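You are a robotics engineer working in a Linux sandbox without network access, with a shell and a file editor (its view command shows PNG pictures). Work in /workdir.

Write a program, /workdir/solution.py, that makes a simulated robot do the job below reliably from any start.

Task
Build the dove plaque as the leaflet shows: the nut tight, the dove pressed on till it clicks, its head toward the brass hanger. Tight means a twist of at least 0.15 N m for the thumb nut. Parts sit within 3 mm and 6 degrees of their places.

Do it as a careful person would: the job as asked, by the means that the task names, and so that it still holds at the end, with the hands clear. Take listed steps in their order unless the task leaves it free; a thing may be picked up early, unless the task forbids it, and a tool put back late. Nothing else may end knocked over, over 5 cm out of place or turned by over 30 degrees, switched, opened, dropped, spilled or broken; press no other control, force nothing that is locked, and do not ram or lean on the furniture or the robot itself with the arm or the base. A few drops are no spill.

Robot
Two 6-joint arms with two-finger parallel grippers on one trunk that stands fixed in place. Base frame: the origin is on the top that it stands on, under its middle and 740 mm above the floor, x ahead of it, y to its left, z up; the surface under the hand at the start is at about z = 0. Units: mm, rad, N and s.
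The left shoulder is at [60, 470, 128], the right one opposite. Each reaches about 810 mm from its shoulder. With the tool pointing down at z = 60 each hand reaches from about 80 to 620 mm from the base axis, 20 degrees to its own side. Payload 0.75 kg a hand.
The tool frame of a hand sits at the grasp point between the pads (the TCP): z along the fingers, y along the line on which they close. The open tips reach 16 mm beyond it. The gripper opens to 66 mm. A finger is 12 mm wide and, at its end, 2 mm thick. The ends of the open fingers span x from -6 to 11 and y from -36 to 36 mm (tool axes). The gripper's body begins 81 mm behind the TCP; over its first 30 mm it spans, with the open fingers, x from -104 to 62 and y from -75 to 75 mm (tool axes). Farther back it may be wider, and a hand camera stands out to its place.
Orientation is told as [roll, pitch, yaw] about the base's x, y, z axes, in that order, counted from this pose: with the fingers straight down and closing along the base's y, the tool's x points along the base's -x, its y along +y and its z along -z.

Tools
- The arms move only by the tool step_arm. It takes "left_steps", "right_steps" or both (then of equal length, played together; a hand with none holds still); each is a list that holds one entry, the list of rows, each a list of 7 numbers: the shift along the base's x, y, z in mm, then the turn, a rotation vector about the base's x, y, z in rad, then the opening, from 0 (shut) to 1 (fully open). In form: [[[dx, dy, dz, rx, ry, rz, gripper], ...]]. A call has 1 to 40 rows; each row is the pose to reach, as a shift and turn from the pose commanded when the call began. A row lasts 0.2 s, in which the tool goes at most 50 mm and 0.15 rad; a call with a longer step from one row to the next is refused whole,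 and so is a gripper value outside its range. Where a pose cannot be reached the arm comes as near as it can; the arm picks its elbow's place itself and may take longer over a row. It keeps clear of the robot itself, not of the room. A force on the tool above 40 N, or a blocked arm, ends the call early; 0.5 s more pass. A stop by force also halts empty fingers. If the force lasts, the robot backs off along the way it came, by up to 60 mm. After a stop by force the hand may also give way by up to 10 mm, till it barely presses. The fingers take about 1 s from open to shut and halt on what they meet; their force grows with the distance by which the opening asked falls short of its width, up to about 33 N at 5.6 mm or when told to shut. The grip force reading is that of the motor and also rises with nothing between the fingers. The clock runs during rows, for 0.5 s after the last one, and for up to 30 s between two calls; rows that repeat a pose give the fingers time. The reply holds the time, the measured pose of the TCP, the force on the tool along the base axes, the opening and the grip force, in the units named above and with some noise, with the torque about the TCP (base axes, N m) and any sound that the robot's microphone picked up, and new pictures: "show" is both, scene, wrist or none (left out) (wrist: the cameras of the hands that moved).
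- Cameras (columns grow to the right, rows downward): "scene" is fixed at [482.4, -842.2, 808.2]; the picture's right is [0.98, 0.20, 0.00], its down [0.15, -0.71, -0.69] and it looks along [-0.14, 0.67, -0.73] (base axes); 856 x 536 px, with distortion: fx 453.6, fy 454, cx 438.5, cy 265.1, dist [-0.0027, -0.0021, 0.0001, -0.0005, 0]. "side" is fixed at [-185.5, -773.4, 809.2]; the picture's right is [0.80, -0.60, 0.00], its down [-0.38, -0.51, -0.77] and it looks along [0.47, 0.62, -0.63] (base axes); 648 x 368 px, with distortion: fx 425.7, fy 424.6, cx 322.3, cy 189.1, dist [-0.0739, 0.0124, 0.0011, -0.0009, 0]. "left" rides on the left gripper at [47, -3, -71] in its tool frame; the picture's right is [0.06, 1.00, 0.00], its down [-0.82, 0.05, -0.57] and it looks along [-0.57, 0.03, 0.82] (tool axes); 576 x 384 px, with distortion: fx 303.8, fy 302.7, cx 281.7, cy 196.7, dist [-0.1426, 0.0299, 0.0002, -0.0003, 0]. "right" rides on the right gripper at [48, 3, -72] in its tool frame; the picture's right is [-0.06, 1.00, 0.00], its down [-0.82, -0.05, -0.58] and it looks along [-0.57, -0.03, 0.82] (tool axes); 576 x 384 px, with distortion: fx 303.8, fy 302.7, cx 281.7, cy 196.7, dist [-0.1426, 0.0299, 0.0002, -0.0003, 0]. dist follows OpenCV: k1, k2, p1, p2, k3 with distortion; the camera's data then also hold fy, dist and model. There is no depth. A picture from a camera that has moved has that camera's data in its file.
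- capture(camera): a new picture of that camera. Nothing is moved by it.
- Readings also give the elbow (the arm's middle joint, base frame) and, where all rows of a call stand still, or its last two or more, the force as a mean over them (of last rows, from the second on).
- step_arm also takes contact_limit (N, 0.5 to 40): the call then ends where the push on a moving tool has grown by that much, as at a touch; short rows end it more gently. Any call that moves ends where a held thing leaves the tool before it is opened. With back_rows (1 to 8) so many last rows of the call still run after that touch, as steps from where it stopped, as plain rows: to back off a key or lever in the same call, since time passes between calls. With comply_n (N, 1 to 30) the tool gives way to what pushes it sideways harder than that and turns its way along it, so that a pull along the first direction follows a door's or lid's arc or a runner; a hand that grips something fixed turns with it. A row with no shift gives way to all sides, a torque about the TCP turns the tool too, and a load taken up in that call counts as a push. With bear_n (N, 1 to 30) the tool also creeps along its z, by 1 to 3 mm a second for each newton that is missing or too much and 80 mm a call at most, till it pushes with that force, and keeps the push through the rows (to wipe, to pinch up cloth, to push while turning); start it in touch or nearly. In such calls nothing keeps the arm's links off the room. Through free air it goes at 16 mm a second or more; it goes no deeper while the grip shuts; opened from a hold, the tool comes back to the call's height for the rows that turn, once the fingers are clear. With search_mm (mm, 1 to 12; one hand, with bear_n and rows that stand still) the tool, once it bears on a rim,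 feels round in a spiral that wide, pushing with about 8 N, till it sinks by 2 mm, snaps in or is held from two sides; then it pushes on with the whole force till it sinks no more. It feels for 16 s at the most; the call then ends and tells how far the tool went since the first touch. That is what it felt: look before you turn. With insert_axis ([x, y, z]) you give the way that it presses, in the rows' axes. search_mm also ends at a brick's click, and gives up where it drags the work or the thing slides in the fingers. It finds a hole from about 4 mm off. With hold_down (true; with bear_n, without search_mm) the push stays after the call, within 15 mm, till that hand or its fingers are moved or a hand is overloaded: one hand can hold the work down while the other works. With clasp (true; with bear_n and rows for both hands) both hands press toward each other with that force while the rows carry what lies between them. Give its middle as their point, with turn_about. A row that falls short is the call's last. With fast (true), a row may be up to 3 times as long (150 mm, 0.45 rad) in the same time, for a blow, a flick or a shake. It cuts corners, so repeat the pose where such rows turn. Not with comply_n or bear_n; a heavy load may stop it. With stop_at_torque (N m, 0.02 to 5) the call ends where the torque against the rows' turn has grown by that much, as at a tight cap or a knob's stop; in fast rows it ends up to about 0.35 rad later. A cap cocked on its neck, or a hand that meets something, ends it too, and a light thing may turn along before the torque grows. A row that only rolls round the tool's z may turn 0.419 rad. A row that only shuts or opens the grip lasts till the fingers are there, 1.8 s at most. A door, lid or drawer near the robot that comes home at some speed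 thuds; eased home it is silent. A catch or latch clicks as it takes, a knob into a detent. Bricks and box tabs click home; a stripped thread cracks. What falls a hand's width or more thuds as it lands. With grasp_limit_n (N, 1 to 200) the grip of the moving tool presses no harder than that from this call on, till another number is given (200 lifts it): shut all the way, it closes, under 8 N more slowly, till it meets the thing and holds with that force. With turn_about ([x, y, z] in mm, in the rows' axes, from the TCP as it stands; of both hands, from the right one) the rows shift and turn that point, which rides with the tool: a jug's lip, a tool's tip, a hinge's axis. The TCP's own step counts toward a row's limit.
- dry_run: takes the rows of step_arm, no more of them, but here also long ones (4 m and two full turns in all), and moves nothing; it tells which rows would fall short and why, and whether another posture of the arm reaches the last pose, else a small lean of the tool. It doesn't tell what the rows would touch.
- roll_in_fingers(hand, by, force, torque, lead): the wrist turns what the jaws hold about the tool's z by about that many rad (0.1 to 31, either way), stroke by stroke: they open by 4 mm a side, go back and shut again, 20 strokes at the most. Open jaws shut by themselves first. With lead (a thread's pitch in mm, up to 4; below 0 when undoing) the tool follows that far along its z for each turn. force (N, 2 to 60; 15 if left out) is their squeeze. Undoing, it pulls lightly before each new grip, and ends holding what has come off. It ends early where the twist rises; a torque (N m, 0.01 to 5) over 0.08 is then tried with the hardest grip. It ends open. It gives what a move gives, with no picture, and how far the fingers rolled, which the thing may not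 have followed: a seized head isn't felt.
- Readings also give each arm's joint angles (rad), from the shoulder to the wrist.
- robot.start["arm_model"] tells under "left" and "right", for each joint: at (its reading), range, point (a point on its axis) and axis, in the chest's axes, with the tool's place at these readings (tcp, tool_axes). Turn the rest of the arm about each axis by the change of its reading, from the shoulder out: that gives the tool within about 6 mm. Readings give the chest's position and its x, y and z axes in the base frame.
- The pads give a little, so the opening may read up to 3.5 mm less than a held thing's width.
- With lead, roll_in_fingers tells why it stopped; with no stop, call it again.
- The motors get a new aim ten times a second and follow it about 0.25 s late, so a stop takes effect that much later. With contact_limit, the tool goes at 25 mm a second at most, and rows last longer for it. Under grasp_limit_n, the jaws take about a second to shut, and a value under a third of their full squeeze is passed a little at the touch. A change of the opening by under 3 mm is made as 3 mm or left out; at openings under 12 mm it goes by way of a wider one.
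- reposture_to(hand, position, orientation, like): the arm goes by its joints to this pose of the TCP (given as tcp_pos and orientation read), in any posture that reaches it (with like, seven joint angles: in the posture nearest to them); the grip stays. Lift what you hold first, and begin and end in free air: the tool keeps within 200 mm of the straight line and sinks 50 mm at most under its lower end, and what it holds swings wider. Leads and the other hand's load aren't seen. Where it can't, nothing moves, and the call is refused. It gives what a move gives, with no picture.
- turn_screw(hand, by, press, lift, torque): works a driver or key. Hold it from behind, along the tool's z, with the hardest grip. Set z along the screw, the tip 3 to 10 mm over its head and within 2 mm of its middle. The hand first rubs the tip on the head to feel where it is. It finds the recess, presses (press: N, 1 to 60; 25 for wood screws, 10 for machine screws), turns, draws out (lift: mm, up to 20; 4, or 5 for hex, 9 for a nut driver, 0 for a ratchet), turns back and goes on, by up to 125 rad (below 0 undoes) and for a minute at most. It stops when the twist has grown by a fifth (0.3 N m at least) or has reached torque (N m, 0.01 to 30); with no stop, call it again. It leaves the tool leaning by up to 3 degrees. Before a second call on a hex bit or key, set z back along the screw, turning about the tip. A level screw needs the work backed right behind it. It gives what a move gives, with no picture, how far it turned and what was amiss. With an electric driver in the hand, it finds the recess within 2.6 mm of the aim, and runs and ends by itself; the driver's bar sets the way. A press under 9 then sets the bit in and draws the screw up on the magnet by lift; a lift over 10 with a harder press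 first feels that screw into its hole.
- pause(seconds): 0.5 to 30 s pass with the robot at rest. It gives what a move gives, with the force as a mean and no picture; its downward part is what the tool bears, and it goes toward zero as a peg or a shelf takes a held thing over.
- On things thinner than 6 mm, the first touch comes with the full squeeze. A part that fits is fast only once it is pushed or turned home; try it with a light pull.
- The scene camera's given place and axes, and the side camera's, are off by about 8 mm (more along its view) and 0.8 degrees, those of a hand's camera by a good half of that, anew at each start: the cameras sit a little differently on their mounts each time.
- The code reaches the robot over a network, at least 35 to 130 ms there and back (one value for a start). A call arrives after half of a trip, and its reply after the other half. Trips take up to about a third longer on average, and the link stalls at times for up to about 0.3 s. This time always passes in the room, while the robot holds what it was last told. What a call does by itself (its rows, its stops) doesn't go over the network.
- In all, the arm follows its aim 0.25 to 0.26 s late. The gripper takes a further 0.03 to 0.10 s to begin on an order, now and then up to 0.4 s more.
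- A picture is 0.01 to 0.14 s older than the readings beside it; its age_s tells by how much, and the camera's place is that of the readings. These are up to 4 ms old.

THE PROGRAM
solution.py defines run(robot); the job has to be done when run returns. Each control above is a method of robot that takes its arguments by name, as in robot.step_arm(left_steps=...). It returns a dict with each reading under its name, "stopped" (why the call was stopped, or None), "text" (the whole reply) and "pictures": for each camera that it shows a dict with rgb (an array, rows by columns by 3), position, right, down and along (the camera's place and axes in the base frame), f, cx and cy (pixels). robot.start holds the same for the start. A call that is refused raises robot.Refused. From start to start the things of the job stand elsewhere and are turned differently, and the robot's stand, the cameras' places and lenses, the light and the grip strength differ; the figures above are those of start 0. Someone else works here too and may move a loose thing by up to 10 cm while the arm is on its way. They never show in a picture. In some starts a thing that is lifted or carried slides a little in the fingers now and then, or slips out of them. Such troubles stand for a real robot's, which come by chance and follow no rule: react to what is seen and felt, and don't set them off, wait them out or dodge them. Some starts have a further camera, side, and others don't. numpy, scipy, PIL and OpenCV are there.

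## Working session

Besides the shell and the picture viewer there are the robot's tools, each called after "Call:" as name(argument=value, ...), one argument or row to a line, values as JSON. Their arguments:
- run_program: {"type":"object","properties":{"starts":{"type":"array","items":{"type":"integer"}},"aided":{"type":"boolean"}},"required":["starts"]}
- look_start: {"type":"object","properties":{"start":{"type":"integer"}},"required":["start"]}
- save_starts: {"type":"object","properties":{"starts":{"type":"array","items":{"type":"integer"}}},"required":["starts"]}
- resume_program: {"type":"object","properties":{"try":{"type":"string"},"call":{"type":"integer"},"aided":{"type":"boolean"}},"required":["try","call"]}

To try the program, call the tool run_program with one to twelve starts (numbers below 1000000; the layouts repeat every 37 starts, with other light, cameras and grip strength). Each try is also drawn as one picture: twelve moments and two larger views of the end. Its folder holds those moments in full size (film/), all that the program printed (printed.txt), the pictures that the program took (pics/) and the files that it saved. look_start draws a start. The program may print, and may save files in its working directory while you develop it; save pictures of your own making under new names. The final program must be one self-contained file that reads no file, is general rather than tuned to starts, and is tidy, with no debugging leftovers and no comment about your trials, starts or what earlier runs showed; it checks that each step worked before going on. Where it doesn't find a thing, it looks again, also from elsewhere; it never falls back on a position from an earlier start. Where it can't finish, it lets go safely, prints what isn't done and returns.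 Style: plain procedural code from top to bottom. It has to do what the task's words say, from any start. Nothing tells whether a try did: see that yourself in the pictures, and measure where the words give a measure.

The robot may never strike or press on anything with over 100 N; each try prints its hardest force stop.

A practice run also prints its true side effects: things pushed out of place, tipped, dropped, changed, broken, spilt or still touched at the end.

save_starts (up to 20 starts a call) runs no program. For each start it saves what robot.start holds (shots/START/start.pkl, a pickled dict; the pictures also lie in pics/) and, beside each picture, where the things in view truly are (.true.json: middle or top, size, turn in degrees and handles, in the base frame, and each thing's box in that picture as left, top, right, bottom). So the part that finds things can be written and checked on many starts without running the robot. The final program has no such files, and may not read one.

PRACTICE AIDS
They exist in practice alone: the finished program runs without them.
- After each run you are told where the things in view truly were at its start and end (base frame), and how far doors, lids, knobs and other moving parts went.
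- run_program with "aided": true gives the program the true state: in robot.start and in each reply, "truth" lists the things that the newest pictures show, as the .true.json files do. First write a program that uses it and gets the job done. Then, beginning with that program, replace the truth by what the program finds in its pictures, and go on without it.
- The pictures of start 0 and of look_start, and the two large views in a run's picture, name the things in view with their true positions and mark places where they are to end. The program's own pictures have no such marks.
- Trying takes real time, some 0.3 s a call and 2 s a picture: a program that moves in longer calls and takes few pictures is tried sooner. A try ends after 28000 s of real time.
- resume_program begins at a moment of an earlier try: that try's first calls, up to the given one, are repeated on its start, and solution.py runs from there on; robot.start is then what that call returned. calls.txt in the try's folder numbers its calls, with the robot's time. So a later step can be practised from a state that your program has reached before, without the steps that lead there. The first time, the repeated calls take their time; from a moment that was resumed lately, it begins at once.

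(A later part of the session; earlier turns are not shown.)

```bash
cd /workdir && cat src/60_room* src/70_find*
```

```text
# ---------------------------------------------------------------- where an arm can go
# Between two places an arm rises, draws in to a ring round its own foot, where nothing tall
# stands, swings round there and reaches out again.

TRAVEL_HEIGHT = 105.0
RING = 250.0
POLE_RADIUS, POLE_FOOT_RADIUS = 33.0, 52.0
LEAFLET_SLOPE, LEAFLET_HEIGHT, LEAFLET_TO_WALL = np.radians(30), 275.0, 200.0
# The hand as balls in tool axes, each as (x, y, z, radius).
HAND_BALLS = np.array([(3, 0, 0, 24), (0, 22, -45, 27), (0, -22, -45, 27), (0, 45, -100, 32), (0, -45, -100, 32),
                       (38, 0, -85, 27), (-40, 0, -110, 35), (-78, 0, -100, 29), (-78, 0, -130, 30),
                       (0, 0, -150, 48), (0, 0, -200, 40)], float)


def inward(arm):
    """The way round, 1 or -1, in which the arm swings from straight ahead toward the middle."""
    return -np.sign(SHOULDER[arm.hand][1])


def heading(arm, place):
    """The direction from the arm's shoulder to a place."""
    way = place[:2] - SHOULDER[arm.hand][:2]
    return np.arctan2(way[1], way[0])


def polar(arm, bearing, reach, z):
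    """The pose at this bearing and reach from the arm's shoulder, its x pointing outward."""
    return flat(*SHOULDER[arm.hand][:2], bearing) @ pose((reach, 0, z))


def leaflet_gap(table, points):
    """How far points are from the leaflet and from the wall behind it."""
    if table.leaflet is None:
        return np.full(len(points), np.inf)
    x, y, z = carry(inv(table.leaflet), points).T
    front = z * np.sin(LEAFLET_SLOPE) - x * np.cos(LEAFLET_SLOPE)
    return np.minimum(np.max([front, abs(y) - table.leaflet_width / 2, z - LEAFLET_HEIGHT], axis=0), LEAFLET_TO_WALL - x)


def can_take(arm, table, tool, spare=0.0):
    """Whether the joints can give the tool this pose, clear of the trunk's pole, the leaflet and the wall."""
    joints = aim(arm, tool)
    if (joints < JOINT_LOW + spare).any() or (joints > JOINT_HIGH - spare).any():
        return False
    centres, radii = carry(tool, HAND_BALLS[:, :3]), HAND_BALLS[:, 3] + 100 * spare
    pole_gap = norm(centres[:, :2], axis=1) - np.where(centres[:, 2] < 60, POLE_FOOT_RADIUS, POLE_RADIUS)
    forearm = np.linspace(SHOULDER[arm.hand][:2], centres[-1, :2], 30)
    wrist = carry(inv(polar(arm, heading(arm, tool[:3, 3]), 0, 0)), centres[-1])
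    return bool((np.minimum(pole_gap, leaflet_gap(table, centres)) > radii).all()
                and norm(forearm, axis=1).min() > POLE_RADIUS + 35 and wrist[0] > 80)


def line(arm, joints, shift):
    """The readings along a straight shift of the tool from where it is at these readings, drawn in where that is too far."""
    start, count = true_tool(arm, joints), int(norm(shift) / 60) + 1
    stations = []
    for share in np.arange(1, count + 1) / count:
        tool = shifted(start, np.multiply(shift, share))
        while aim(arm, tool)[2] < JOINT_LOW[2]:
            tool = shifted(tool, -2 * polar(arm, heading(arm, tool[:3, 3]), 0, 0)[:3, 0])
        stations.append(np.clip(joints + wrap(aim(arm, tool) - joints), JOINT_LOW, JOINT_HIGH))
    return stations


def way_up(arm, joints):
    rise = TRAVEL_HEIGHT - true_tool(arm, joints)[2, 3]
    return [joints] + (line(arm, joints, (0, 0, rise)) if rise > 8 else [])


def way_in(arm, joints):
    middle = true_tool(arm, joints) @ pose((0, 0, -100))
    return line(arm, joints, polar(arm, heading(arm, middle[:3, 3]), RING, middle[2, 3])[:3, 3] - middle[:3, 3])


def route(arm, table, joints):
    """The readings along a safe way to these."""
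    up, down = way_up(arm, arm.joints), way_up(arm, joints)
    direct = [true_tool(arm, between) for between in np.linspace(up[-1], down[-1], 11)]
    near = apart(direct[0], direct[-1]) < 160 or max(reach_of(arm, tool) for tool in direct) < RING + 40
    if not (near and all(can_take(arm, table, tool) for tool in direct[1:-1])):
        up, down = up + way_in(arm, up[-1]), down + way_in(arm, down[-1])
    return up[1:] + down[::-1]


def clears_itself(arm, table, tool):
    """Whether the robot lets the hand get to a pose close to its own body."""
    if reach_of(arm, tool) > 210 and norm(tool[:2, 3]) > 170:
        return True
    return "fall short" not in arm.robot.dry_run(**as_rows(arm, route(arm, table, aim(arm, tool))))["text"]


def park(arm, table):
    rest = polar(arm, 0.6 * inward(arm), 210, 170) @ DOWN
    if apart(arm.tool, rest) > 30 or arm.tool[2, 3] < TRAVEL_HEIGHT:
        move_joints(arm, route(arm, table, aim(arm, rest)))


def travel(arm, table, tool, above=0.0):
    """Takes the hand to a pose, or so far above it, after the other hand has left the middle of the table."""
    if abs(arm.other.tool[1, 3]) < 330:
        park(arm.other, table)
    move_joints(arm, route(arm, table, line(arm, aim(arm, tool), (0, 0, above))[-1]))


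def view_pose(arm, table, place, distance, roll, lean):
    """A tool pose from which the camera sees a place clear of the fingers, leaning outward about so much."""
    sight = np.array([-0.27, 0.0, 0.96]) * distance + arm.mount[:3, 3]
    for extra in np.arange(0, 0.95, 0.1):
        for way in np.radians([0, 180, 45, -45, 90, -90]):
            tilt = pose(turn=(extra * np.sin(way), -lean - extra * np.cos(way), 0))
            tool = pose(place, (0, 0, heading(arm, place))) @ tilt @ DOWN @ flat(0, 0, roll) @ pose(-sight)
            if tool[2, 3] > 110 and can_take(arm, table, tool, 0.1):
                return tool
    return None


def circles(kind, frame):
    """A footprint on the table, as rows of x, y and radius."""
    along, radii = np.array(FOOTPRINTS[kind], float).T
    return np.c_[frame[:2, 3] + np.outer(along, frame[:2, 0]), radii]


def gap_between(first, second):
    return (norm(first[:, None, :2] - second[:, :2], axis=2) - first[:, 2:] - second[:, 2]).min()


def in_the_way(things, footprint, gap):
    """The things that come nearer to a footprint than that."""
    return [thing for thing in things if gap_between(footprint, circles(thing.kind, thing.frame)) < gap]


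def has_room(table, footprint, gap):
    """Whether a footprint lies on the table top, that far from its edge, the leaflet and the pole."""
    edge = [cv2.pointPolygonTest(table.outline, (float(x), float(y)), True) for x, y, _ in footprint]
    room = [edge, leaflet_gap(table, footprint * (1, 1, 0)), norm(footprint[:, :2], axis=1) - POLE_FOOT_RADIUS]
    return bool((np.min(room, axis=0) > footprint[:, 2] + gap).all())


# ---------------------------------------------------------------- finding the things

SURVEY_CENTRE, SURVEY_RADIUS = (300, 0), 700


def plate_scene(table, frame=np.eye(4)):
    """The plate at a pose, with what has been put on it."""
    return [(MODELS["plate"], frame)] + [(MODELS[thing.kind], frame @ thing.seat) for thing in table.fitted]


def fit_plate(shot, table, frame, spread, reaches, others=()):
    """Fits the plate by its own edges, and by those of the disc and the short rays once the disc hides its teeth."""
    scene = plate_scene(table, inv(shot.camera) @ frame)
    helpers = [number for number, thing in enumerate(table.fitted, 1)
               if thing.kind in ("disc", "short ray") and not still_to_fit(table, "disc")]
    return fit_thing(shot, scene + list(others), [0] + helpers, leash(spread), reaches, riders=range(len(scene)))


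def stripes_agree(shot, frame):
    """Whether the stripes that should be white at this pose of the plate are paler than the others."""
    points = [[carry(flat(0, 0, k * SLOT_ANGLE), (r, 0, PLATE_TOP)) for r in range(63, 90, 3)] for k in range(12)]
    pixels = project(shot.picture, carry(inv(shot.camera) @ frame, points))
    maps = colour_maps(shot)
    shown = 1 - sample(np.maximum(maps[FINGER], maps[BLUE]), pixels, outside=1) + 1e-6
    paleness = sample(shot.rgb[..., 2] / (shot.rgb[..., 0] + 5), pixels)
    return np.average(paleness[::2], weights=shown[::2]) >= np.average(paleness[1::2], weights=shown[1::2])


def see_plate(shot, table, radius=130, others=(), rough=False):
    """Fits the plate in a shot, searching round its last place if need be. Its yaw is told within a sixth of a turn."""
    spread = [30, 30, 30, 0.1, 0.1, 0.1] if rough else [10, 10, 3, 0.01, 0.01, 0.1]
    if not rough:
        fit = fit_plate(shot, table, table.plate, spread, (7, 5, 3, 1.5), others)
        if fit.share > 0.75 and fit.count > 60:
            return fit
    yaws = yaw_of(table.plate) + np.radians(np.arange(-15, 15, 3))
    for _, frame in search([shot], plate_scene(table), BLUE, PLATE_TOP, table.plate[:2, 3], radius, yaws, 2, (0, 12))[:3]:
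        if not stripes_agree(shot, frame):
            frame = frame @ flat(0, 0, np.copysign(SLOT_ANGLE, yaw_of(inv(frame) @ table.plate)))
        fit = fit_plate(shot, table, frame, spread, (7, 7, 7, 5, 3, 1.5), others)
        if fit.share > 0.7 and fit.count > 60:
            return fit
    return None


def watch_plate(shot, table, others=()):
    """Notes where a shot shows the plate; gives its pose with the height and tilt that the arm's errors lend it."""
    fit = see_plate(shot, table, others=others)
    if fit is None:
        raise Lost("the back plate is not where it was")
    print("  plate", shot.n, "share %.2f n %d" % (fit.share, fit.count), six(inv(table.plate) @ shot.camera @ fit.frame) * K6)  # DEV
    table.plate = levelled(shot.camera @ fit.frame)
    return shot.camera @ fit.frame


def plate_views(arm, table):
    """Looks at the plate from many sides; gives the readings and the fit of each view."""
    views = []
    for roll, distance, lean in ((-2.4, 260, 0), (-1.2, 380, 0.55), (0, 430, 0.55), (1.2, 380, 0.55), (2.9, 400, 1.1),
                                 (2.4, 240, 0), (0, 260, 0)):
        tool = view_pose(arm, table, table.plate[:3, 3], distance, roll, lean)
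        if tool is not None:
            travel(arm, table, tool)
            shot = look(arm)
            fit = see_plate(shot, table, rough=True)
            if fit:
                table.plate = levelled(shot.camera @ fit.frame)
                views.append((arm, shot.joints, fit))
    return views


def corrected(arm, values):
    """An arm's stand, joint errors and camera mount, changed by 17 numbers."""
    stand = pose(SHOULDER[arm.hand] + values[12:15], (*values[15:17], 0)) @ pose(-SHOULDER[arm.hand])
    return stand, values[:6], arm.mount @ from_six(values[6:12])


def calibrate(arms, table):
    """Finds how each arm's readings are off from views of the plate, which lies level on the table."""
    views = [view for arm in arms for view in plate_views(arm, table)]
    slack = np.diag([0.3 ** 2] * 3 + [0.0015 ** 2] * 3)
    weights = [np.linalg.cholesky(inv(0.5 * inv(fit.information + 1e-6 * np.eye(6)) + slack)).T for _, _, fit in views]
    own = [0.025, 0.015, 0.015, 0.04, 0.03, 0.04] + [0.8] * 3 + [0.006] * 3 + [4, 4, 3, 0.006, 0.006]
    spread = np.array(own + own + [50, 50, 0.2])

    def misses(scaled):
        values = scaled * spread
        plate = table.plate @ flat(*values[34:])
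        changes = {arm.hand: corrected(arm, part) for arm, part in zip(arms, values[:34].reshape(2, 17))}
        result = [scaled]
        for (arm, joints, fit), weight in zip(views, weights):
            stand, errors, mount = changes[arm.hand]
            result.append(weight @ six(inv(stand @ tool_pose(arm.hand, joints + errors) @ mount @ fit.frame) @ plate))
        return np.concatenate(result)

    solution = least_squares(misses, np.zeros(len(spread)))
    values = solution.x * spread
    print("calibration", len(views), "cost %.1f" % solution.cost, norm(solution.fun[37:].reshape(-1, 6), axis=1))  # DEV
    if solution.cost > 12 * len(views) or min(sum(view[0] is arm for view in views) for arm in arms) < 4:
        raise Mishap("the views of the plate do not agree")
    table.plate, table.calibrated = table.plate @ flat(*values[34:]), True
    for arm, part in zip(arms, values[:34].reshape(2, 17)):
        arm.stand, arm.errors, arm.mount = corrected(arm, part)
        take_readings(arm, arm.reply)


# For each kind of loose thing: how many there are, its tone, the height of its face and in how many turns it is sought.
KINDS = {"long ray": (6, GOLD, 10, 48), "short ray": (6, WHITE, 10, 40), "disc": (1, RED, 5, 1), "nut": (1, GOLD, 8, 1),
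         "dove": (1, WHITE, 7, 40)}
LYING = leash([10, 10, 1, 0.005, 0.005, 0.2])


def best_views(shots, kind, frame):
    """The shots that show a place best, three at most."""
    outline = carry(frame, np.insert(MODELS[kind][0].corners, 2, 8, axis=1))
    shown = [1 - sample(colour_maps(shot)[FINGER], project(shot.picture, carry(inv(shot.camera), outline))[None], 1).mean()
             for shot in shots]
    merit = np.array([share ** 3 * sharpness(shot, frame[:3, 3]) for shot, share in zip(shots, shown)])
    return [shots[index] for index in np.argsort(-merit)[:3] if merit[index] >= 0.3 * merit.max()]


def sightings(shots, kind, centre, radius, step):
    """Where things of a kind seem to lie on the table round a place, each with a merit of 1 at best."""
    count, tone, z, turns = KINDS[kind]
    yaws = np.arange(turns) * 2 * np.pi / turns
    found = []
    for score, frame in search(shots, [(MODELS[kind], np.eye(4))], tone, z, centre, radius, yaws, step, (3, 12))[:3 * count + 5]:
        fits = [fit_part(shot, [], kind, frame, LYING) for shot in best_views(shots, kind, frame)]
        found.append(Record(kind=kind, frame=max(fits, key=lambda fit: fit.count).frame,
                            merit=(score + np.mean([fit.share for fit in fits])) / 2))
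    return found


def opened(mask, width):
    return cv2.morphologyEx(mask, cv2.MORPH_OPEN, cv2.getStructuringElement(cv2.MORPH_ELLIPSE, (width, width)))


def map_table(shots, table):
    """Finds the table top's outline, and the leaflet as the largest thing that stands on it."""
    half, step = SURVEY_RADIUS // 4, 4
    corner = np.array(SURVEY_CENTRE) - half * step

    def largest(mask):
        patches = cv2.findContours(mask, cv2.RETR_EXTERNAL, cv2.CHAIN_APPROX_NONE)[0]
        if not patches:
            raise Mishap("the table top and the leaflet were not made out")
        return max(patches, key=cv2.contourArea)

    bare = opened((cv2.medianBlur(overhead(shots, TABLE, SURVEY_CENTRE, half, step, 0)[0], 3) > 0.4).astype(np.uint8), 5)
    hull = cv2.convexHull(largest(bare))
    table.outline = (hull * step + corner).astype(np.float32)
    covered = opened(cv2.fillConvexPoly(np.zeros_like(bare), hull, 1) & (1 - bare), 19)
    corners = cv2.boxPoints(cv2.minAreaRect(largest(covered))) * step + corner
    start, end = min(zip(corners, np.roll(corners, 1, axis=0)), key=lambda side: side[0][0] + side[1][0])
    table.leaflet = flat(*(start + end) / 2, np.arctan((start[0] - end[0]) / (end[1] - start[1])))
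    table.leaflet_width = norm(end - start)


def still_to_fit(table, kind):
    return KINDS[kind][0] - sum(thing.kind == kind for thing in table.fitted)


def list_loose(shots, table):
    """The likeliest sightings on the table top that do not overlap, no more of a kind than are still to be fitted."""
    found = [thing for kind in KINDS if still_to_fit(table, kind)
             for thing in sightings(shots, kind, SURVEY_CENTRE, SURVEY_RADIUS, 3)]
    built = [Record(kind="plate", frame=table.plate)]
    built += [Record(kind=thing.kind, frame=table.plate @ thing.seat) for thing in table.fitted]
    loose = []
    for thing in sorted(found, key=lambda thing: -thing.merit):
        footprint = circles(thing.kind, thing.frame)
        if (thing.merit > 0.62 and has_room(table, footprint, -10) and not in_the_way(loose + built, footprint, -7)
                and sum(other.kind == thing.kind for other in loose) < still_to_fit(table, thing.kind)):
            loose.append(thing)
    return loose


def look_round(arm, table):
    """Shots of the arm's side of the table from high by its own foot; each survey takes them from other places."""
    turn = 0.3 * np.sin(2.0 * table.surveys)
    views = [(bearing, 1.0) for bearing in (0.0, 0.55, 1.1, 1.6)] + [(bearing, 0.55) for bearing in (1.7, 0.9, 0.2)]
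    shots = []
    arm.grip = 1.0
    for bearing, lean in views:
        tool = polar(arm, inward(arm) * (bearing + turn), 275, 310) @ pose(turn=(0, -lean, 0)) @ DOWN @ flat(0, 0, 2.85)
        if can_take(arm, table, tool):
            travel(arm, table, tool)
            shots.append(look(arm))
    return shots


def survey(arms, table):
    """Looks over the whole table, up to three times, for the plate and for all that is still to be fitted."""
    shots = []
    for _ in range(3):
        shots += [shot for arm in arms for shot in look_round(arm, table)]
        table.surveys += 1
        places = search(shots, plate_scene(table), BLUE, PLATE_TOP, SURVEY_CENTRE, 400, [0], 4, (40, 70))
        if not places:
            continue
        table.plate = flat(*places[0][1][:2, 3], yaw_of(table.plate))
        if not table.calibrated:
            calibrate(arms, table)
            for shot in shots:
                shot.camera = true_tool(shot.arm, shot.joints) @ shot.arm.mount
        else:
            watch_plate(best_views(shots, "plate", table.plate)[0], table)
        map_table(shots, table)
        table.loose, table.known = list_loose(shots, table), True
        print("survey", [(t.kind[:4], round(float(t.merit), 2)) for t in table.loose], six(table.leaflet))  # DEV
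        if len(table.loose) == sum(still_to_fit(table, kind) for kind in KINDS):
            return
    if not table.known:
        raise Mishap("the back plate was not found")
```

```bash
cd /workdir && cat src/80_hands* src/85_rays*
```

```text
# ---------------------------------------------------------------- taking things and laying them down

FINGERTIPS = np.array([3.0, 0.0, 16.0])
ANY_TURN = [(turn, 0.0) for turn in np.arange(16) * np.pi / 8]
RAY_TURNS = [(turn, abs(turn)) for turn in (0, 0.14, -0.14, 0.4, -0.4, 0.7, -0.7)]
# How each kind is taken: where the fingertips go, in its axes; how wide it is there; how wide the
# fingers open for it; and the turns of the hand about the upright, each with what speaks against it.
GRIPS = {
    "long ray": Record(spot=(47, 0, 2), width=18.5, opening=35, turns=RAY_TURNS),
    "short ray": Record(spot=(34, 0, 2), width=15.5, opening=32, turns=RAY_TURNS),
    "disc": Record(spot=(0, 0, 9), width=38, opening=56, turns=ANY_TURN),
    "nut": Record(spot=(0, 0, 2), width=27.5, opening=44, turns=ANY_TURN),
    "dove": Record(spot=(0, 0, 6.3), width=22, opening=38, turns=[(np.pi, 0.0), (0, 0.3)]),
    "plate": Record(spot=(0, 0, 26), width=6, opening=34, turns=ANY_TURN),
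}


def upright_grasp(kind):
    return pose(GRIPS[kind].spot) @ DOWN @ pose(-FINGERTIPS)


def grasps(kind):
    """The tool poses in which a thing can be taken, in its axes, each with what speaks against it."""
    grip = GRIPS[kind]
    for turn, cost in grip.turns:
        for pitch in (0, 0.15, -0.15, 0.3, -0.3, 0.5, -0.5, 0.7, -0.7):
            for sideways in (0, 0.15, -0.15, 0.3, -0.3) if grip.turns is not ANY_TURN else (0,):
                rise = 5 * abs(np.sin(pitch)) + (grip.opening / 2 - 2) * abs(np.sin(sideways))
                upright = raised(pose(grip.spot, (0, 0, turn)), rise) @ DOWN
                yield (cost + (1 + abs(pitch) + 2 * abs(sideways)) * bool(pitch or sideways),
                       upright @ pose(turn=(sideways, 0, 0)) @ pose(turn=(0, pitch, 0)) @ pose(-FINGERTIPS))


def finger_circles(tool, opening):
    """The footprint of the open fingers' ends."""
    return np.c_[carry(tool, [(3, side * (opening / 2 + 1), 10) for side in (1, -1)])[:, :2], (7, 7)]


def plan_grasp(arms, table, thing, suits=lambda arm, grasp: True):
    """The best arm and grasp for a thing among those that suit its purpose; None if there is none."""
    others = [other for other in table.loose if other is not thing]
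    choices = []
    for cost, grasp in grasps(thing.kind):
        tool = thing.frame @ grasp
        for arm in arms:
            if reach_of(arm, tool) < 760 and can_take(arm, table, tool, 0.02) and suits(arm, grasp):
                crowded = len(in_the_way(others, finger_circles(tool, GRIPS[thing.kind].opening), 0))
                effort = reach_of(arm, tool) / 2000 + abs(aim(arm, tool)[5]) / 30
                choices.append((cost + effort + 0.5 * crowded, arm, grasp))
    for _, arm, grasp in sorted(choices, key=lambda choice: choice[0]):
        if clears_itself(arm, table, thing.frame @ grasp):
            return arm, grasp
    return None


def see_thing(shot, table, thing):
    """Finds a loose thing in a close shot, where it lay or near by."""
    fit = fit_part(shot, [], thing.kind, thing.frame, LYING, (10, 6, 3, 1.5))
    print("  see", thing.kind, shot.n, "share %.2f n %d" % (fit.share, fit.count), six(inv(thing.frame) @ fit.frame) * K6)  # DEV
    if fit.share > 0.7 and fit.count > 25:
        thing.frame = fit.frame
        return
    others = [other for other in table.loose if other is not thing]
    found = [seen for seen in sightings([shot], thing.kind, thing.frame[:2, 3], 130, 2)
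             if seen.merit > 0.7 and not in_the_way(others, circles(thing.kind, seen.frame), -7)]
    if not found:
        raise Lost(f"the {thing.kind} is not where it was")
    thing.frame = max(found, key=lambda seen: seen.merit).frame


def shoulder_to(arm, height, point):
    """The tool's pose if the shoulder alone turned till a point in tool axes is at that height."""
    joints = arm.joints.copy()
    for _ in range(3):
        place = true_tool(arm, joints) @ pose(point)
        joints[1] += (place[2, 3] - height) / reach_of(arm, place)
    return true_tool(arm, joints)


def reach_down(arm, tool):
    """Goes down to a pose: straight at first, and after the joints have settled by the shoulder alone."""
    move_joints(arm, [aim(arm, tool) - (0, 20 / reach_of(arm, tool), 0, 0, 0, 0)])
    for _ in range(3):
        if apart(shoulder_to(arm, tool[2, 3], (0, 0, 0)), tool) > 1.8:
            hover(arm, tool, 20)
    left = lower(arm, arm.tool[2, 3] - tool[2, 3], 4)
    print("  down", arm.tool[:3, 3] - tool[:3, 3])  # DEV
    if left > 2.5 or apart(arm.tool, tool) > 5:
        raise Mishap("the fingers did not get down round the thing")


def is_holding(arm):
    return arm.held is not None and arm.gap > GRIPS[arm.held.kind].width / 2


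def close_on(arm, thing, grasp):
    """Lowers the open fingers round a thing and shuts them, which draws it into their middle."""
    grip = GRIPS[thing.kind]
    reach_down(arm, thing.frame @ grasp)
    set_grip(arm, 0)
    print("  gap", arm.gap, arm.tool[:3, 3] - (thing.frame @ grasp)[:3, 3])  # DEV
    if abs(arm.gap - grip.width + 0.5) > 3:
        raise Mishap(f"the fingers did not shut on the {thing.kind}")
    spot = inv(arm.tool) @ thing.frame @ pose(grip.spot)
    upright = pose(spot[:3, 3] * (1, 0, 1), (0, np.arctan2(-spot[0, 2], -spot[2, 2]), 0)) @ DOWN
    turn = yaw_of(inv(upright) @ spot)
    turn = turn if grip.turns is ANY_TURN else np.pi * round(turn / np.pi)
    arm.held, arm.hold = thing, upright @ flat(0, 0, turn) @ inv(pose(grip.spot))


def see_held(arm, shot, scene):
    """Measures how the thing sits in the fingers, where it may have swivelled or slid; the scene lies behind it."""
    kind = arm.held.kind
    spot = pose(GRIPS[kind].spot) @ pose((0, 0, 4))
    if kind == "long ray":
        shot = recoloured(shot, yellowness(shot))

    def fitted(slide, sag, swivel, spread):
        frame = arm.tool @ arm.hold @ spot @ pose((slide, 0, -sag), (0, swivel, 0)) @ inv(spot)
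        return fit_part(shot, scene, kind, frame, leash(spread, spot[:3, 3]), (16, 12, 6, 3, 2))

    play = 0.01 if kind == "nut" else 0.06
    fit = first = fitted(0, 0, 0, [3, 1, 0.2, 0.01, play, 0.06])
    if fit.share < 0.75:
        other = max((fitted(slide, sag, swivel * play, [3, 1, 1.5, 0.01, play, 0.06])
                     for slide, sag in ((0, 0), (0, 4), (6, 1), (-6, 1)) for swivel in (0, 2, -2, 4.5, -4.5)),
                    key=lambda fit: fit.share)
        fit = other if other.share > fit.share + 0.12 else fit
    print("  held", shot.n, "share %.2f %.2f n %d" % (first.share, fit.share, fit.count), six(inv(arm.tool @ arm.hold @ spot) @ fit.frame @ spot) * K6, arm.gap)  # DEV
    if fit.share < 0.45:
        raise Mishap(f"the {kind} has shifted in the fingers")
    arm.hold = inv(arm.tool) @ fit.frame


def pick(arm, table, thing, grasp):
    """Looks at a loose thing from above and takes it."""
    planned = thing.frame
    arm.grip = 1.0
    travel(arm, table, thing.frame @ grasp, above=80)
    see_thing(look(arm), table, thing)
    if GRIPS[thing.kind].turns is ANY_TURN:
        thing.frame = thing.frame @ flat(0, 0, yaw_of(inv(thing.frame) @ planned))
    if apart(thing.frame, planned) > 20 or not can_take(arm, table, thing.frame @ grasp):
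        raise Mishap(f"the {thing.kind} lies otherwise than was thought")
    arm.grip = GRIPS[thing.kind].opening / 66
    close_on(arm, thing, grasp)


def held_height(arm):
    return carry(arm.tool @ arm.hold, GRIPS[arm.held.kind].spot * np.array([1, 1, 0]))[2]


def let_go(arm, wider=10.0):
    """Opens the fingers a little and draws them off upward."""
    arm.held = None
    set_grip(arm, arm.gap + wider)
    move_joints(arm, line(arm, arm.joints, (0, 0, 25)), step=12)


def lay_down(arm, place):
    """Lowers the held thing onto the table at a place and lets it go."""
    move(arm, raised(place @ inv(arm.hold), 4), step=12)
    lower(arm, held_height(arm) - 1, 2)
    arm.held.frame = levelled(arm.tool @ arm.hold)
    let_go(arm)


def free_place(arm, table):
    """A place on the table for the held thing from where it is easily taken again."""
    thing = arm.held
    taken = [other for other in table.loose if other is not thing]
    taken += [Record(kind="plaque", frame=frame) for frame in (table.plate, table.bench)]
    spot = pose(GRIPS[thing.kind].spot * np.array([1, 1, 0]))
    places = [polar(arm, inward(arm) * bearing, reach, 0) @ flat(0, 0, turn) @ inv(spot)
              for bearing in np.arange(-0.4, 1.9, 0.12) for reach in range(230, 540, 35)
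              for turn in np.linspace(-2.4, 2.4, 7)]
    now = arm.tool @ arm.hold
    places.sort(key=lambda place: apart(place, now) + 20 * abs(yaw_of(inv(now) @ place)))
    for gap in (30, 15):
        for place in places:
            footprint = circles(thing.kind, place)
            if (not in_the_way(taken, footprint, gap) and has_room(table, footprint, 2.5 * gap)
                    and can_take(arm, table, place @ inv(arm.hold), 0.1) and norm((place @ spot)[:2, 3]) > 175):
                return place
    raise Mishap(f"there is no room for the {thing.kind}")


def put_aside(arm, table):
    place = free_place(arm, table)
    print("  aside", arm.held.kind, six(place))  # DEV
    travel(arm, table, place @ inv(arm.hold), above=20)
    lay_down(arm, place)


def take(arms, table, thing, suits=lambda arm, grasp: True):
    """Takes a loose thing as well as it can be had; gives the arm that holds it."""
    plan = plan_grasp(arms, table, thing, suits)
    if plan is None:
        raise Mishap(f"the {thing.kind} cannot be reached")
    print("take", thing.kind, plan[0].hand, six(thing.frame), "tilt %.2f" % tilt_of(plan[1]), "call", plan[0].robot.calls)  # DEV
    pick(plan[0], table, thing, plan[1])
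    return plan[0]


# ---------------------------------------------------------------- the plate and its rays

RAYS = ("long ray", "short ray")
TIPPED = pose((61.5, 0, 0), (0, 0.19, 0)) @ pose((-60.5, 0, 0))


def slot_seat(number):
    """Where a ray lies on the plate. The even slots are marked white, the odd ones gold."""
    return flat(0, 0, number * SLOT_ANGLE) @ pose((SLOT_END + 0.7, 0, PLATE_TOP))


def empty_slots(table, kind):
    filled = [thing.slot for thing in table.fitted if thing.kind == kind]
    return [number for number in range(kind == "long ray", 12, 2) if number not in filled]


def slots_in_reach(arm, table, plate, kind, spare=0.0):
    return {number for number in empty_slots(table, kind)
            if can_take(arm, table, raised(plate @ slot_seat(number) @ upright_grasp(kind), 8), spare)}


def nearer_arm(arms, thing):
    return min(arms, key=lambda arm: reach_of(arm, thing.frame @ pose(GRIPS[thing.kind].spot)))


def serves(arms, table, plate, kind, spare=0.0):
    """Whether, with the plate in this pose, there is a slot for each ray of a kind in reach of the arm nearer to it."""
    slots = [slots_in_reach(arm, table, plate, kind, spare) for arm in arms]
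    owners = [nearer_arm(arms, thing) for thing in table.loose if thing.kind == kind]
    return (len(slots[0] | slots[1]) == len(empty_slots(table, kind))
            and all(len(own) >= owners.count(arm) for arm, own in zip(arms, slots)))


def choose_bench(arms, table):
    """A pose for the plate between the two arms in which all its rays can be fitted."""
    def cost(plate):
        crowd = len(in_the_way(table.loose, circles("plaque", plate), 12))
        stretch = max(reach_of(arm, plate) for arm in arms)
        return crowd + stretch / 5 + 2 * abs(yaw_of(inv(table.plate) @ plate))

    plates = sorted((flat(x, y, yaw_of(table.plate) + turn) for x in range(200, 290, 10) for y in range(-30, 31, 10)
                     for turn in np.radians(np.arange(-30, 30, 5))), key=cost)
    for kinds, spare in ((RAYS, 0.13), (RAYS, 0.06), (RAYS[:1] if still_to_fit(table, RAYS[0]) else RAYS[1:], 0.03)):
        for plate in plates:
            if has_room(table, circles("plaque", plate), 5) and all(serves(arms, table, plate, kind, spare) for kind in kinds):
                return plate
    raise Mishap("there is no place where the arms reach all the slots")


def move_plate(arms, table):
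    """Takes the plate by its bolt to the bench: over the loose parts while it is empty, else along the table."""
    plate = Record(kind="plate", frame=table.plate)
    plan = plan_grasp(arms, table, plate, lambda arm, grasp: can_take(arm, table, table.bench @ grasp, 0.02)
                      and abs(aim(arm, table.bench @ grasp)[5] - aim(arm, table.plate @ grasp)[5]) < 2)
    if plan is None:
        raise Mishap("the back plate cannot be reached")
    arm, grasp = plan
    print("move plate", arm.hand, six(table.plate), six(table.bench), "tilt %.2f" % tilt_of(grasp), "call", arm.robot.calls)  # DEV
    arm.grip = GRIPS["plate"].opening / 66
    travel(arm, table, plate.frame @ grasp, above=70)
    seen = watch_plate(look(arm), table)
    if apart(seen, plate.frame) > 15:
        raise Mishap("the back plate lies otherwise than was thought")
    plate.frame = seen
    close_on(arm, plate, grasp)
    lift = 0 if table.fitted else 32
    way = six(inv(table.plate) @ table.bench)
    stops = [table.plate @ from_six(way * share) for share in np.linspace(0, 1, int(norm(way[:2]) / 40) + 2)]
    move(arm, *[raised(stop, lift) @ inv(arm.hold) for stop in stops], step=6 if table.fitted else 15)
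    lay_down(arm, table.bench)
    table.plate = plate.frame
    travel(arm, table, plate.frame @ grasp, above=70)
    watch_plate(look(arm), table)


def see_both(arm, table):
    """Measures the plate and the held thing in one shot; gives the plate's pose."""
    if not is_holding(arm):
        raise Lost(f"the {arm.held.kind} has slipped out of the fingers")
    shot = look(arm)
    plate = watch_plate(shot, table, [(MODELS[arm.held.kind], inv(arm.mount) @ arm.hold)])
    see_held(arm, shot, [(model, inv(shot.camera) @ plate @ seat) for model, seat in plate_scene(table)])
    return plate


def held_from(arm, goal):
    """How the held thing lies in the axes of a pose that it is to take."""
    return six(inv(goal) @ arm.tool @ arm.hold)


def line_up(arm, entry, slack):
    """Settles the arm till sinking would take the held thing to its entry; tells whether it had been near that before."""
    misses = []
    for _ in range(6):
        misses.append(six(inv(entry) @ shoulder_to(arm, entry[2, 3], arm.hold[:3, 3]) @ arm.hold))
        print("  miss", misses[-1] * K6, "height %.1f" % held_from(arm, entry)[2])  # DEV
        if (abs(misses[-1][:2]) < slack).all() and norm(misses[-1][3:]) < 0.025:
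            break
        hover(arm, entry @ inv(arm.hold), 11)
    return norm(misses[0][:2]) < 6


def enter_slot(arm, table, seat):
    """Dips the held ray's dovetail into its slot, wagging it a little where it lands on the teeth; gives the plate's pose."""
    entry = seat @ pose((0.9, 0, TEETH_TOP - PLATE_TOP), (0, -0.03, 0))
    travel(arm, table, table.plate @ entry @ inv(arm.hold), above=16)
    for _ in range(8):
        hover(arm, table.plate @ entry @ inv(arm.hold), 11)
        plate = see_both(arm, table)
        tool = plate @ entry @ inv(arm.hold)
        if not can_take(arm, table, tool) or tilt_of(arm.hold) > 0.15:
            raise Mishap(f"the {arm.held.kind} cannot be put in as it is held")
        if apart(tool, arm.tool) > 12:
            travel(arm, table, tool, above=16)
        elif line_up(arm, plate @ entry, (0.7, 0.6)):
            if lower(arm, held_from(arm, plate @ entry)[2] + 3.5, 1) > 1:
                print("  poked", held_from(arm, plate @ seat) * K6)  # DEV
                turn_wrist(arm, [(0, 0, wag) for wag in (0.025, 0.05, 0, -0.025, -0.05, 0, 0.02, 0)])
            print("  dipped", held_from(arm, plate @ seat) * K6)  # DEV
            plate = see_both(arm, table)
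            print("  seen", held_from(arm, plate @ seat) * K6, truth_near(arm.tool @ arm.hold))  # DEV
            if held_from(arm, plate @ entry)[2] < -1.8:
                return plate
            sink(arm, -14)
    raise Mishap(f"the {arm.held.kind} did not go into its slot")


def push_home(arm, seat, beyond):
    """Pushes the held ray down and against its slot's end, since a long ray that lies farther out tips over the rim."""
    push = (held_from(arm, seat)[0] + beyond) / HAND_LENGTH
    turn_wrist(arm, [(0, push / 2, 0), (0, push, 0)])
    print("  pushed", held_from(arm, seat) * K6)  # DEV
    farthest = min(held_from(arm, seat)[0], -0.7)
    lower(arm, held_from(arm, seat)[2] + 0.5, 2)
    for _ in range(4):
        print("  sunk", held_from(arm, seat) * K6)  # DEV
        if held_from(arm, seat)[0] > farthest + 1.3 - beyond:
            turn_wrist(arm, [(0, 0.003, 0.01), (0, 0.006, -0.01), (0, 0.008, 0)])
    lower(arm, held_from(arm, seat)[2], 1)


def look_down(arm):
    """A shot with open fingers from straight above where the hand is."""
    arm.grip = 1.0
    move_joints(arm, line(arm, arm.joints, (0, 0, 55)))
    return look(arm)


def note_fitted(table, thing, seat):
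    thing.seat = seat
    table.loose.remove(thing)
    table.fitted.append(thing)
    table.inspected = False


def check_ray(arm, table, thing, number):
    """Looks whether a ray lies flat in its slot, and notes it as fitted if so."""
    shot, seat = look_down(arm), slot_seat(number)
    plate = watch_plate(shot, table, [(MODELS[thing.kind], inv(shot.camera) @ table.plate @ seat)])
    level, tipped = (fit_part(shot, plate_scene(table, inv(shot.camera) @ plate), thing.kind, plate @ seat @ tip,
                              leash([2, 1, 0.3, 0.005, 0.005, 0.04])) for tip in (np.eye(4), TIPPED))
    off = six(inv(plate @ seat) @ level.frame)
    print("  CHECK", shot.n, "share %.2f tipped %.2f" % (level.share, tipped.share), off * K6, truth_near(level.frame))  # DEV
    thing.frame, thing.slot = max(level, tipped, key=lambda fit: fit.share).frame, number
    if level.share < max(0.6, tipped.share) or norm(off[:3]) > 2.5:
        raise Mishap(f"the {thing.kind} does not lie flat in its slot")
    note_fitted(table, thing, inv(plate) @ level.frame)


def busy_arm(arms, table):
    return min(arms, key=lambda arm: apart(arm.tool, table.plate))


def view_plate(arm, table, roll_angle, lean):
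    """Goes to look at the whole plate; gives the shot and the plate's pose."""
    tool = view_pose(arm, table, table.plate[:3, 3], 300, roll_angle, lean)
    if tool is None:
        raise Mishap("there is no place from where to look at the plate")
    arm.grip = 1.0
    travel(arm, table, tool)
    shot = look(arm)
    return shot, watch_plate(shot, table)


def inspect_rays(arms, table):
    """Looks at all slots from both sides. A ray that lies flat in one counts as fitted, one that has tipped as loose."""
    views = [view_plate(arm, table, roll_angle, 0.4)
             for arm in sorted(arms, key=lambda arm: apart(arm.tool, table.plate)) for roll_angle in (1.3, -1.3)]
    rays = []
    for number in range(12):
        kind, seat = RAYS[1 - number % 2], slot_seat(number)
        others = Record(fitted=[thing for thing in table.fitted if thing.slot != number])
        guesses = []
        for tip in (np.eye(4), TIPPED):
            fits = [(fit_part(shot, plate_scene(others, inv(shot.camera) @ plate), kind, plate @ seat @ tip,
                              leash([1, 0.4, 0.2, 0.003, 0.003, 0.03]), (4, 2.5, 1.5)), plate) for shot, plate in views]
            fit, plate = max(fits, key=lambda entry: entry[0].count)
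            guesses.append(Record(kind=kind, slot=number, flat=tip is not TIPPED, frame=fit.frame, seat=inv(plate) @ fit.frame,
                                  share=np.average([fit.share for fit, _ in fits], weights=[fit.shown + 1e-6 for fit, _ in fits])))
        rays.append(max(guesses, key=lambda guess: guess.share))
        print("  INSPECT", number, "%.2f %.2f" % (guesses[0].share, guesses[1].share), six(inv(seat) @ rays[-1].seat)[[0, 1, 5]] * (1, 1, 57.3), truth_near(rays[-1].frame))  # DEV
    rays = [ray for ray in rays if ray.share > 0.55]
    table.fitted = [ray for ray in rays if ray.flat]
    table.loose = [thing for thing in table.loose if not in_the_way(rays, circles(thing.kind, thing.frame), -12)]
    table.loose += [ray for ray in rays if not ray.flat]
    table.inspected = True


def fit_ray(arms, table, kind):
    """Does the next thing toward fitting the rays of a kind: clears the bench, brings the plate there or fits a ray."""
    rays = [thing for thing in table.loose if thing.kind == kind]
    if not rays:
        raise Lost(f"a {kind} is missing")
    ready = serves(arms, table, table.plate, kind, 0.02) and has_room(table, circles("plaque", table.plate), 0)
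    if ready and (table.fitted or serves(arms, table, table.plate, RAYS[1], 0.04)):
        table.bench = table.plate
    else:
        table.bench = choose_bench(arms, table)
    crowd = in_the_way(table.loose, circles("plaque", table.bench), 0 if table.bench is table.plate else 12)
    if crowd:
        put_aside(take(arms, table, crowd[0]), table)
    elif table.bench is not table.plate:
        move_plate(arms, table)
    else:
        owners = [nearer_arm(arms, thing) for thing in rays]
        arm = min(owners, key=owners.count)
        thing = rays[owners.index(arm)]
        take([arm], table, thing)
        if tilt_of(arm.hold) > 0.1:
            put_aside(arm, table)
            return
        shared = slots_in_reach(arm.other, table, table.plate, kind, 0.02)
        number = min(slots_in_reach(arm, table, table.plate, kind, 0.02),
                     key=lambda number: (number in shared, reach_of(arm, table.plate @ slot_seat(number))))
        print(" slot", number, "reach %.0f" % reach_of(arm, table.plate @ slot_seat(number) @ upright_grasp(kind)))  # DEV
        push_home(arm, enter_slot(arm, table, slot_seat(number)) @ slot_seat(number), 2.5 if kind == "long ray" else 0.7)
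        print("  home", held_from(arm, see_both(arm, table) @ slot_seat(number)) * K6, truth_near(arm.tool @ arm.hold))  # DEV
        let_go(arm, 8)
        check_ray(arm, table, thing, number)
```

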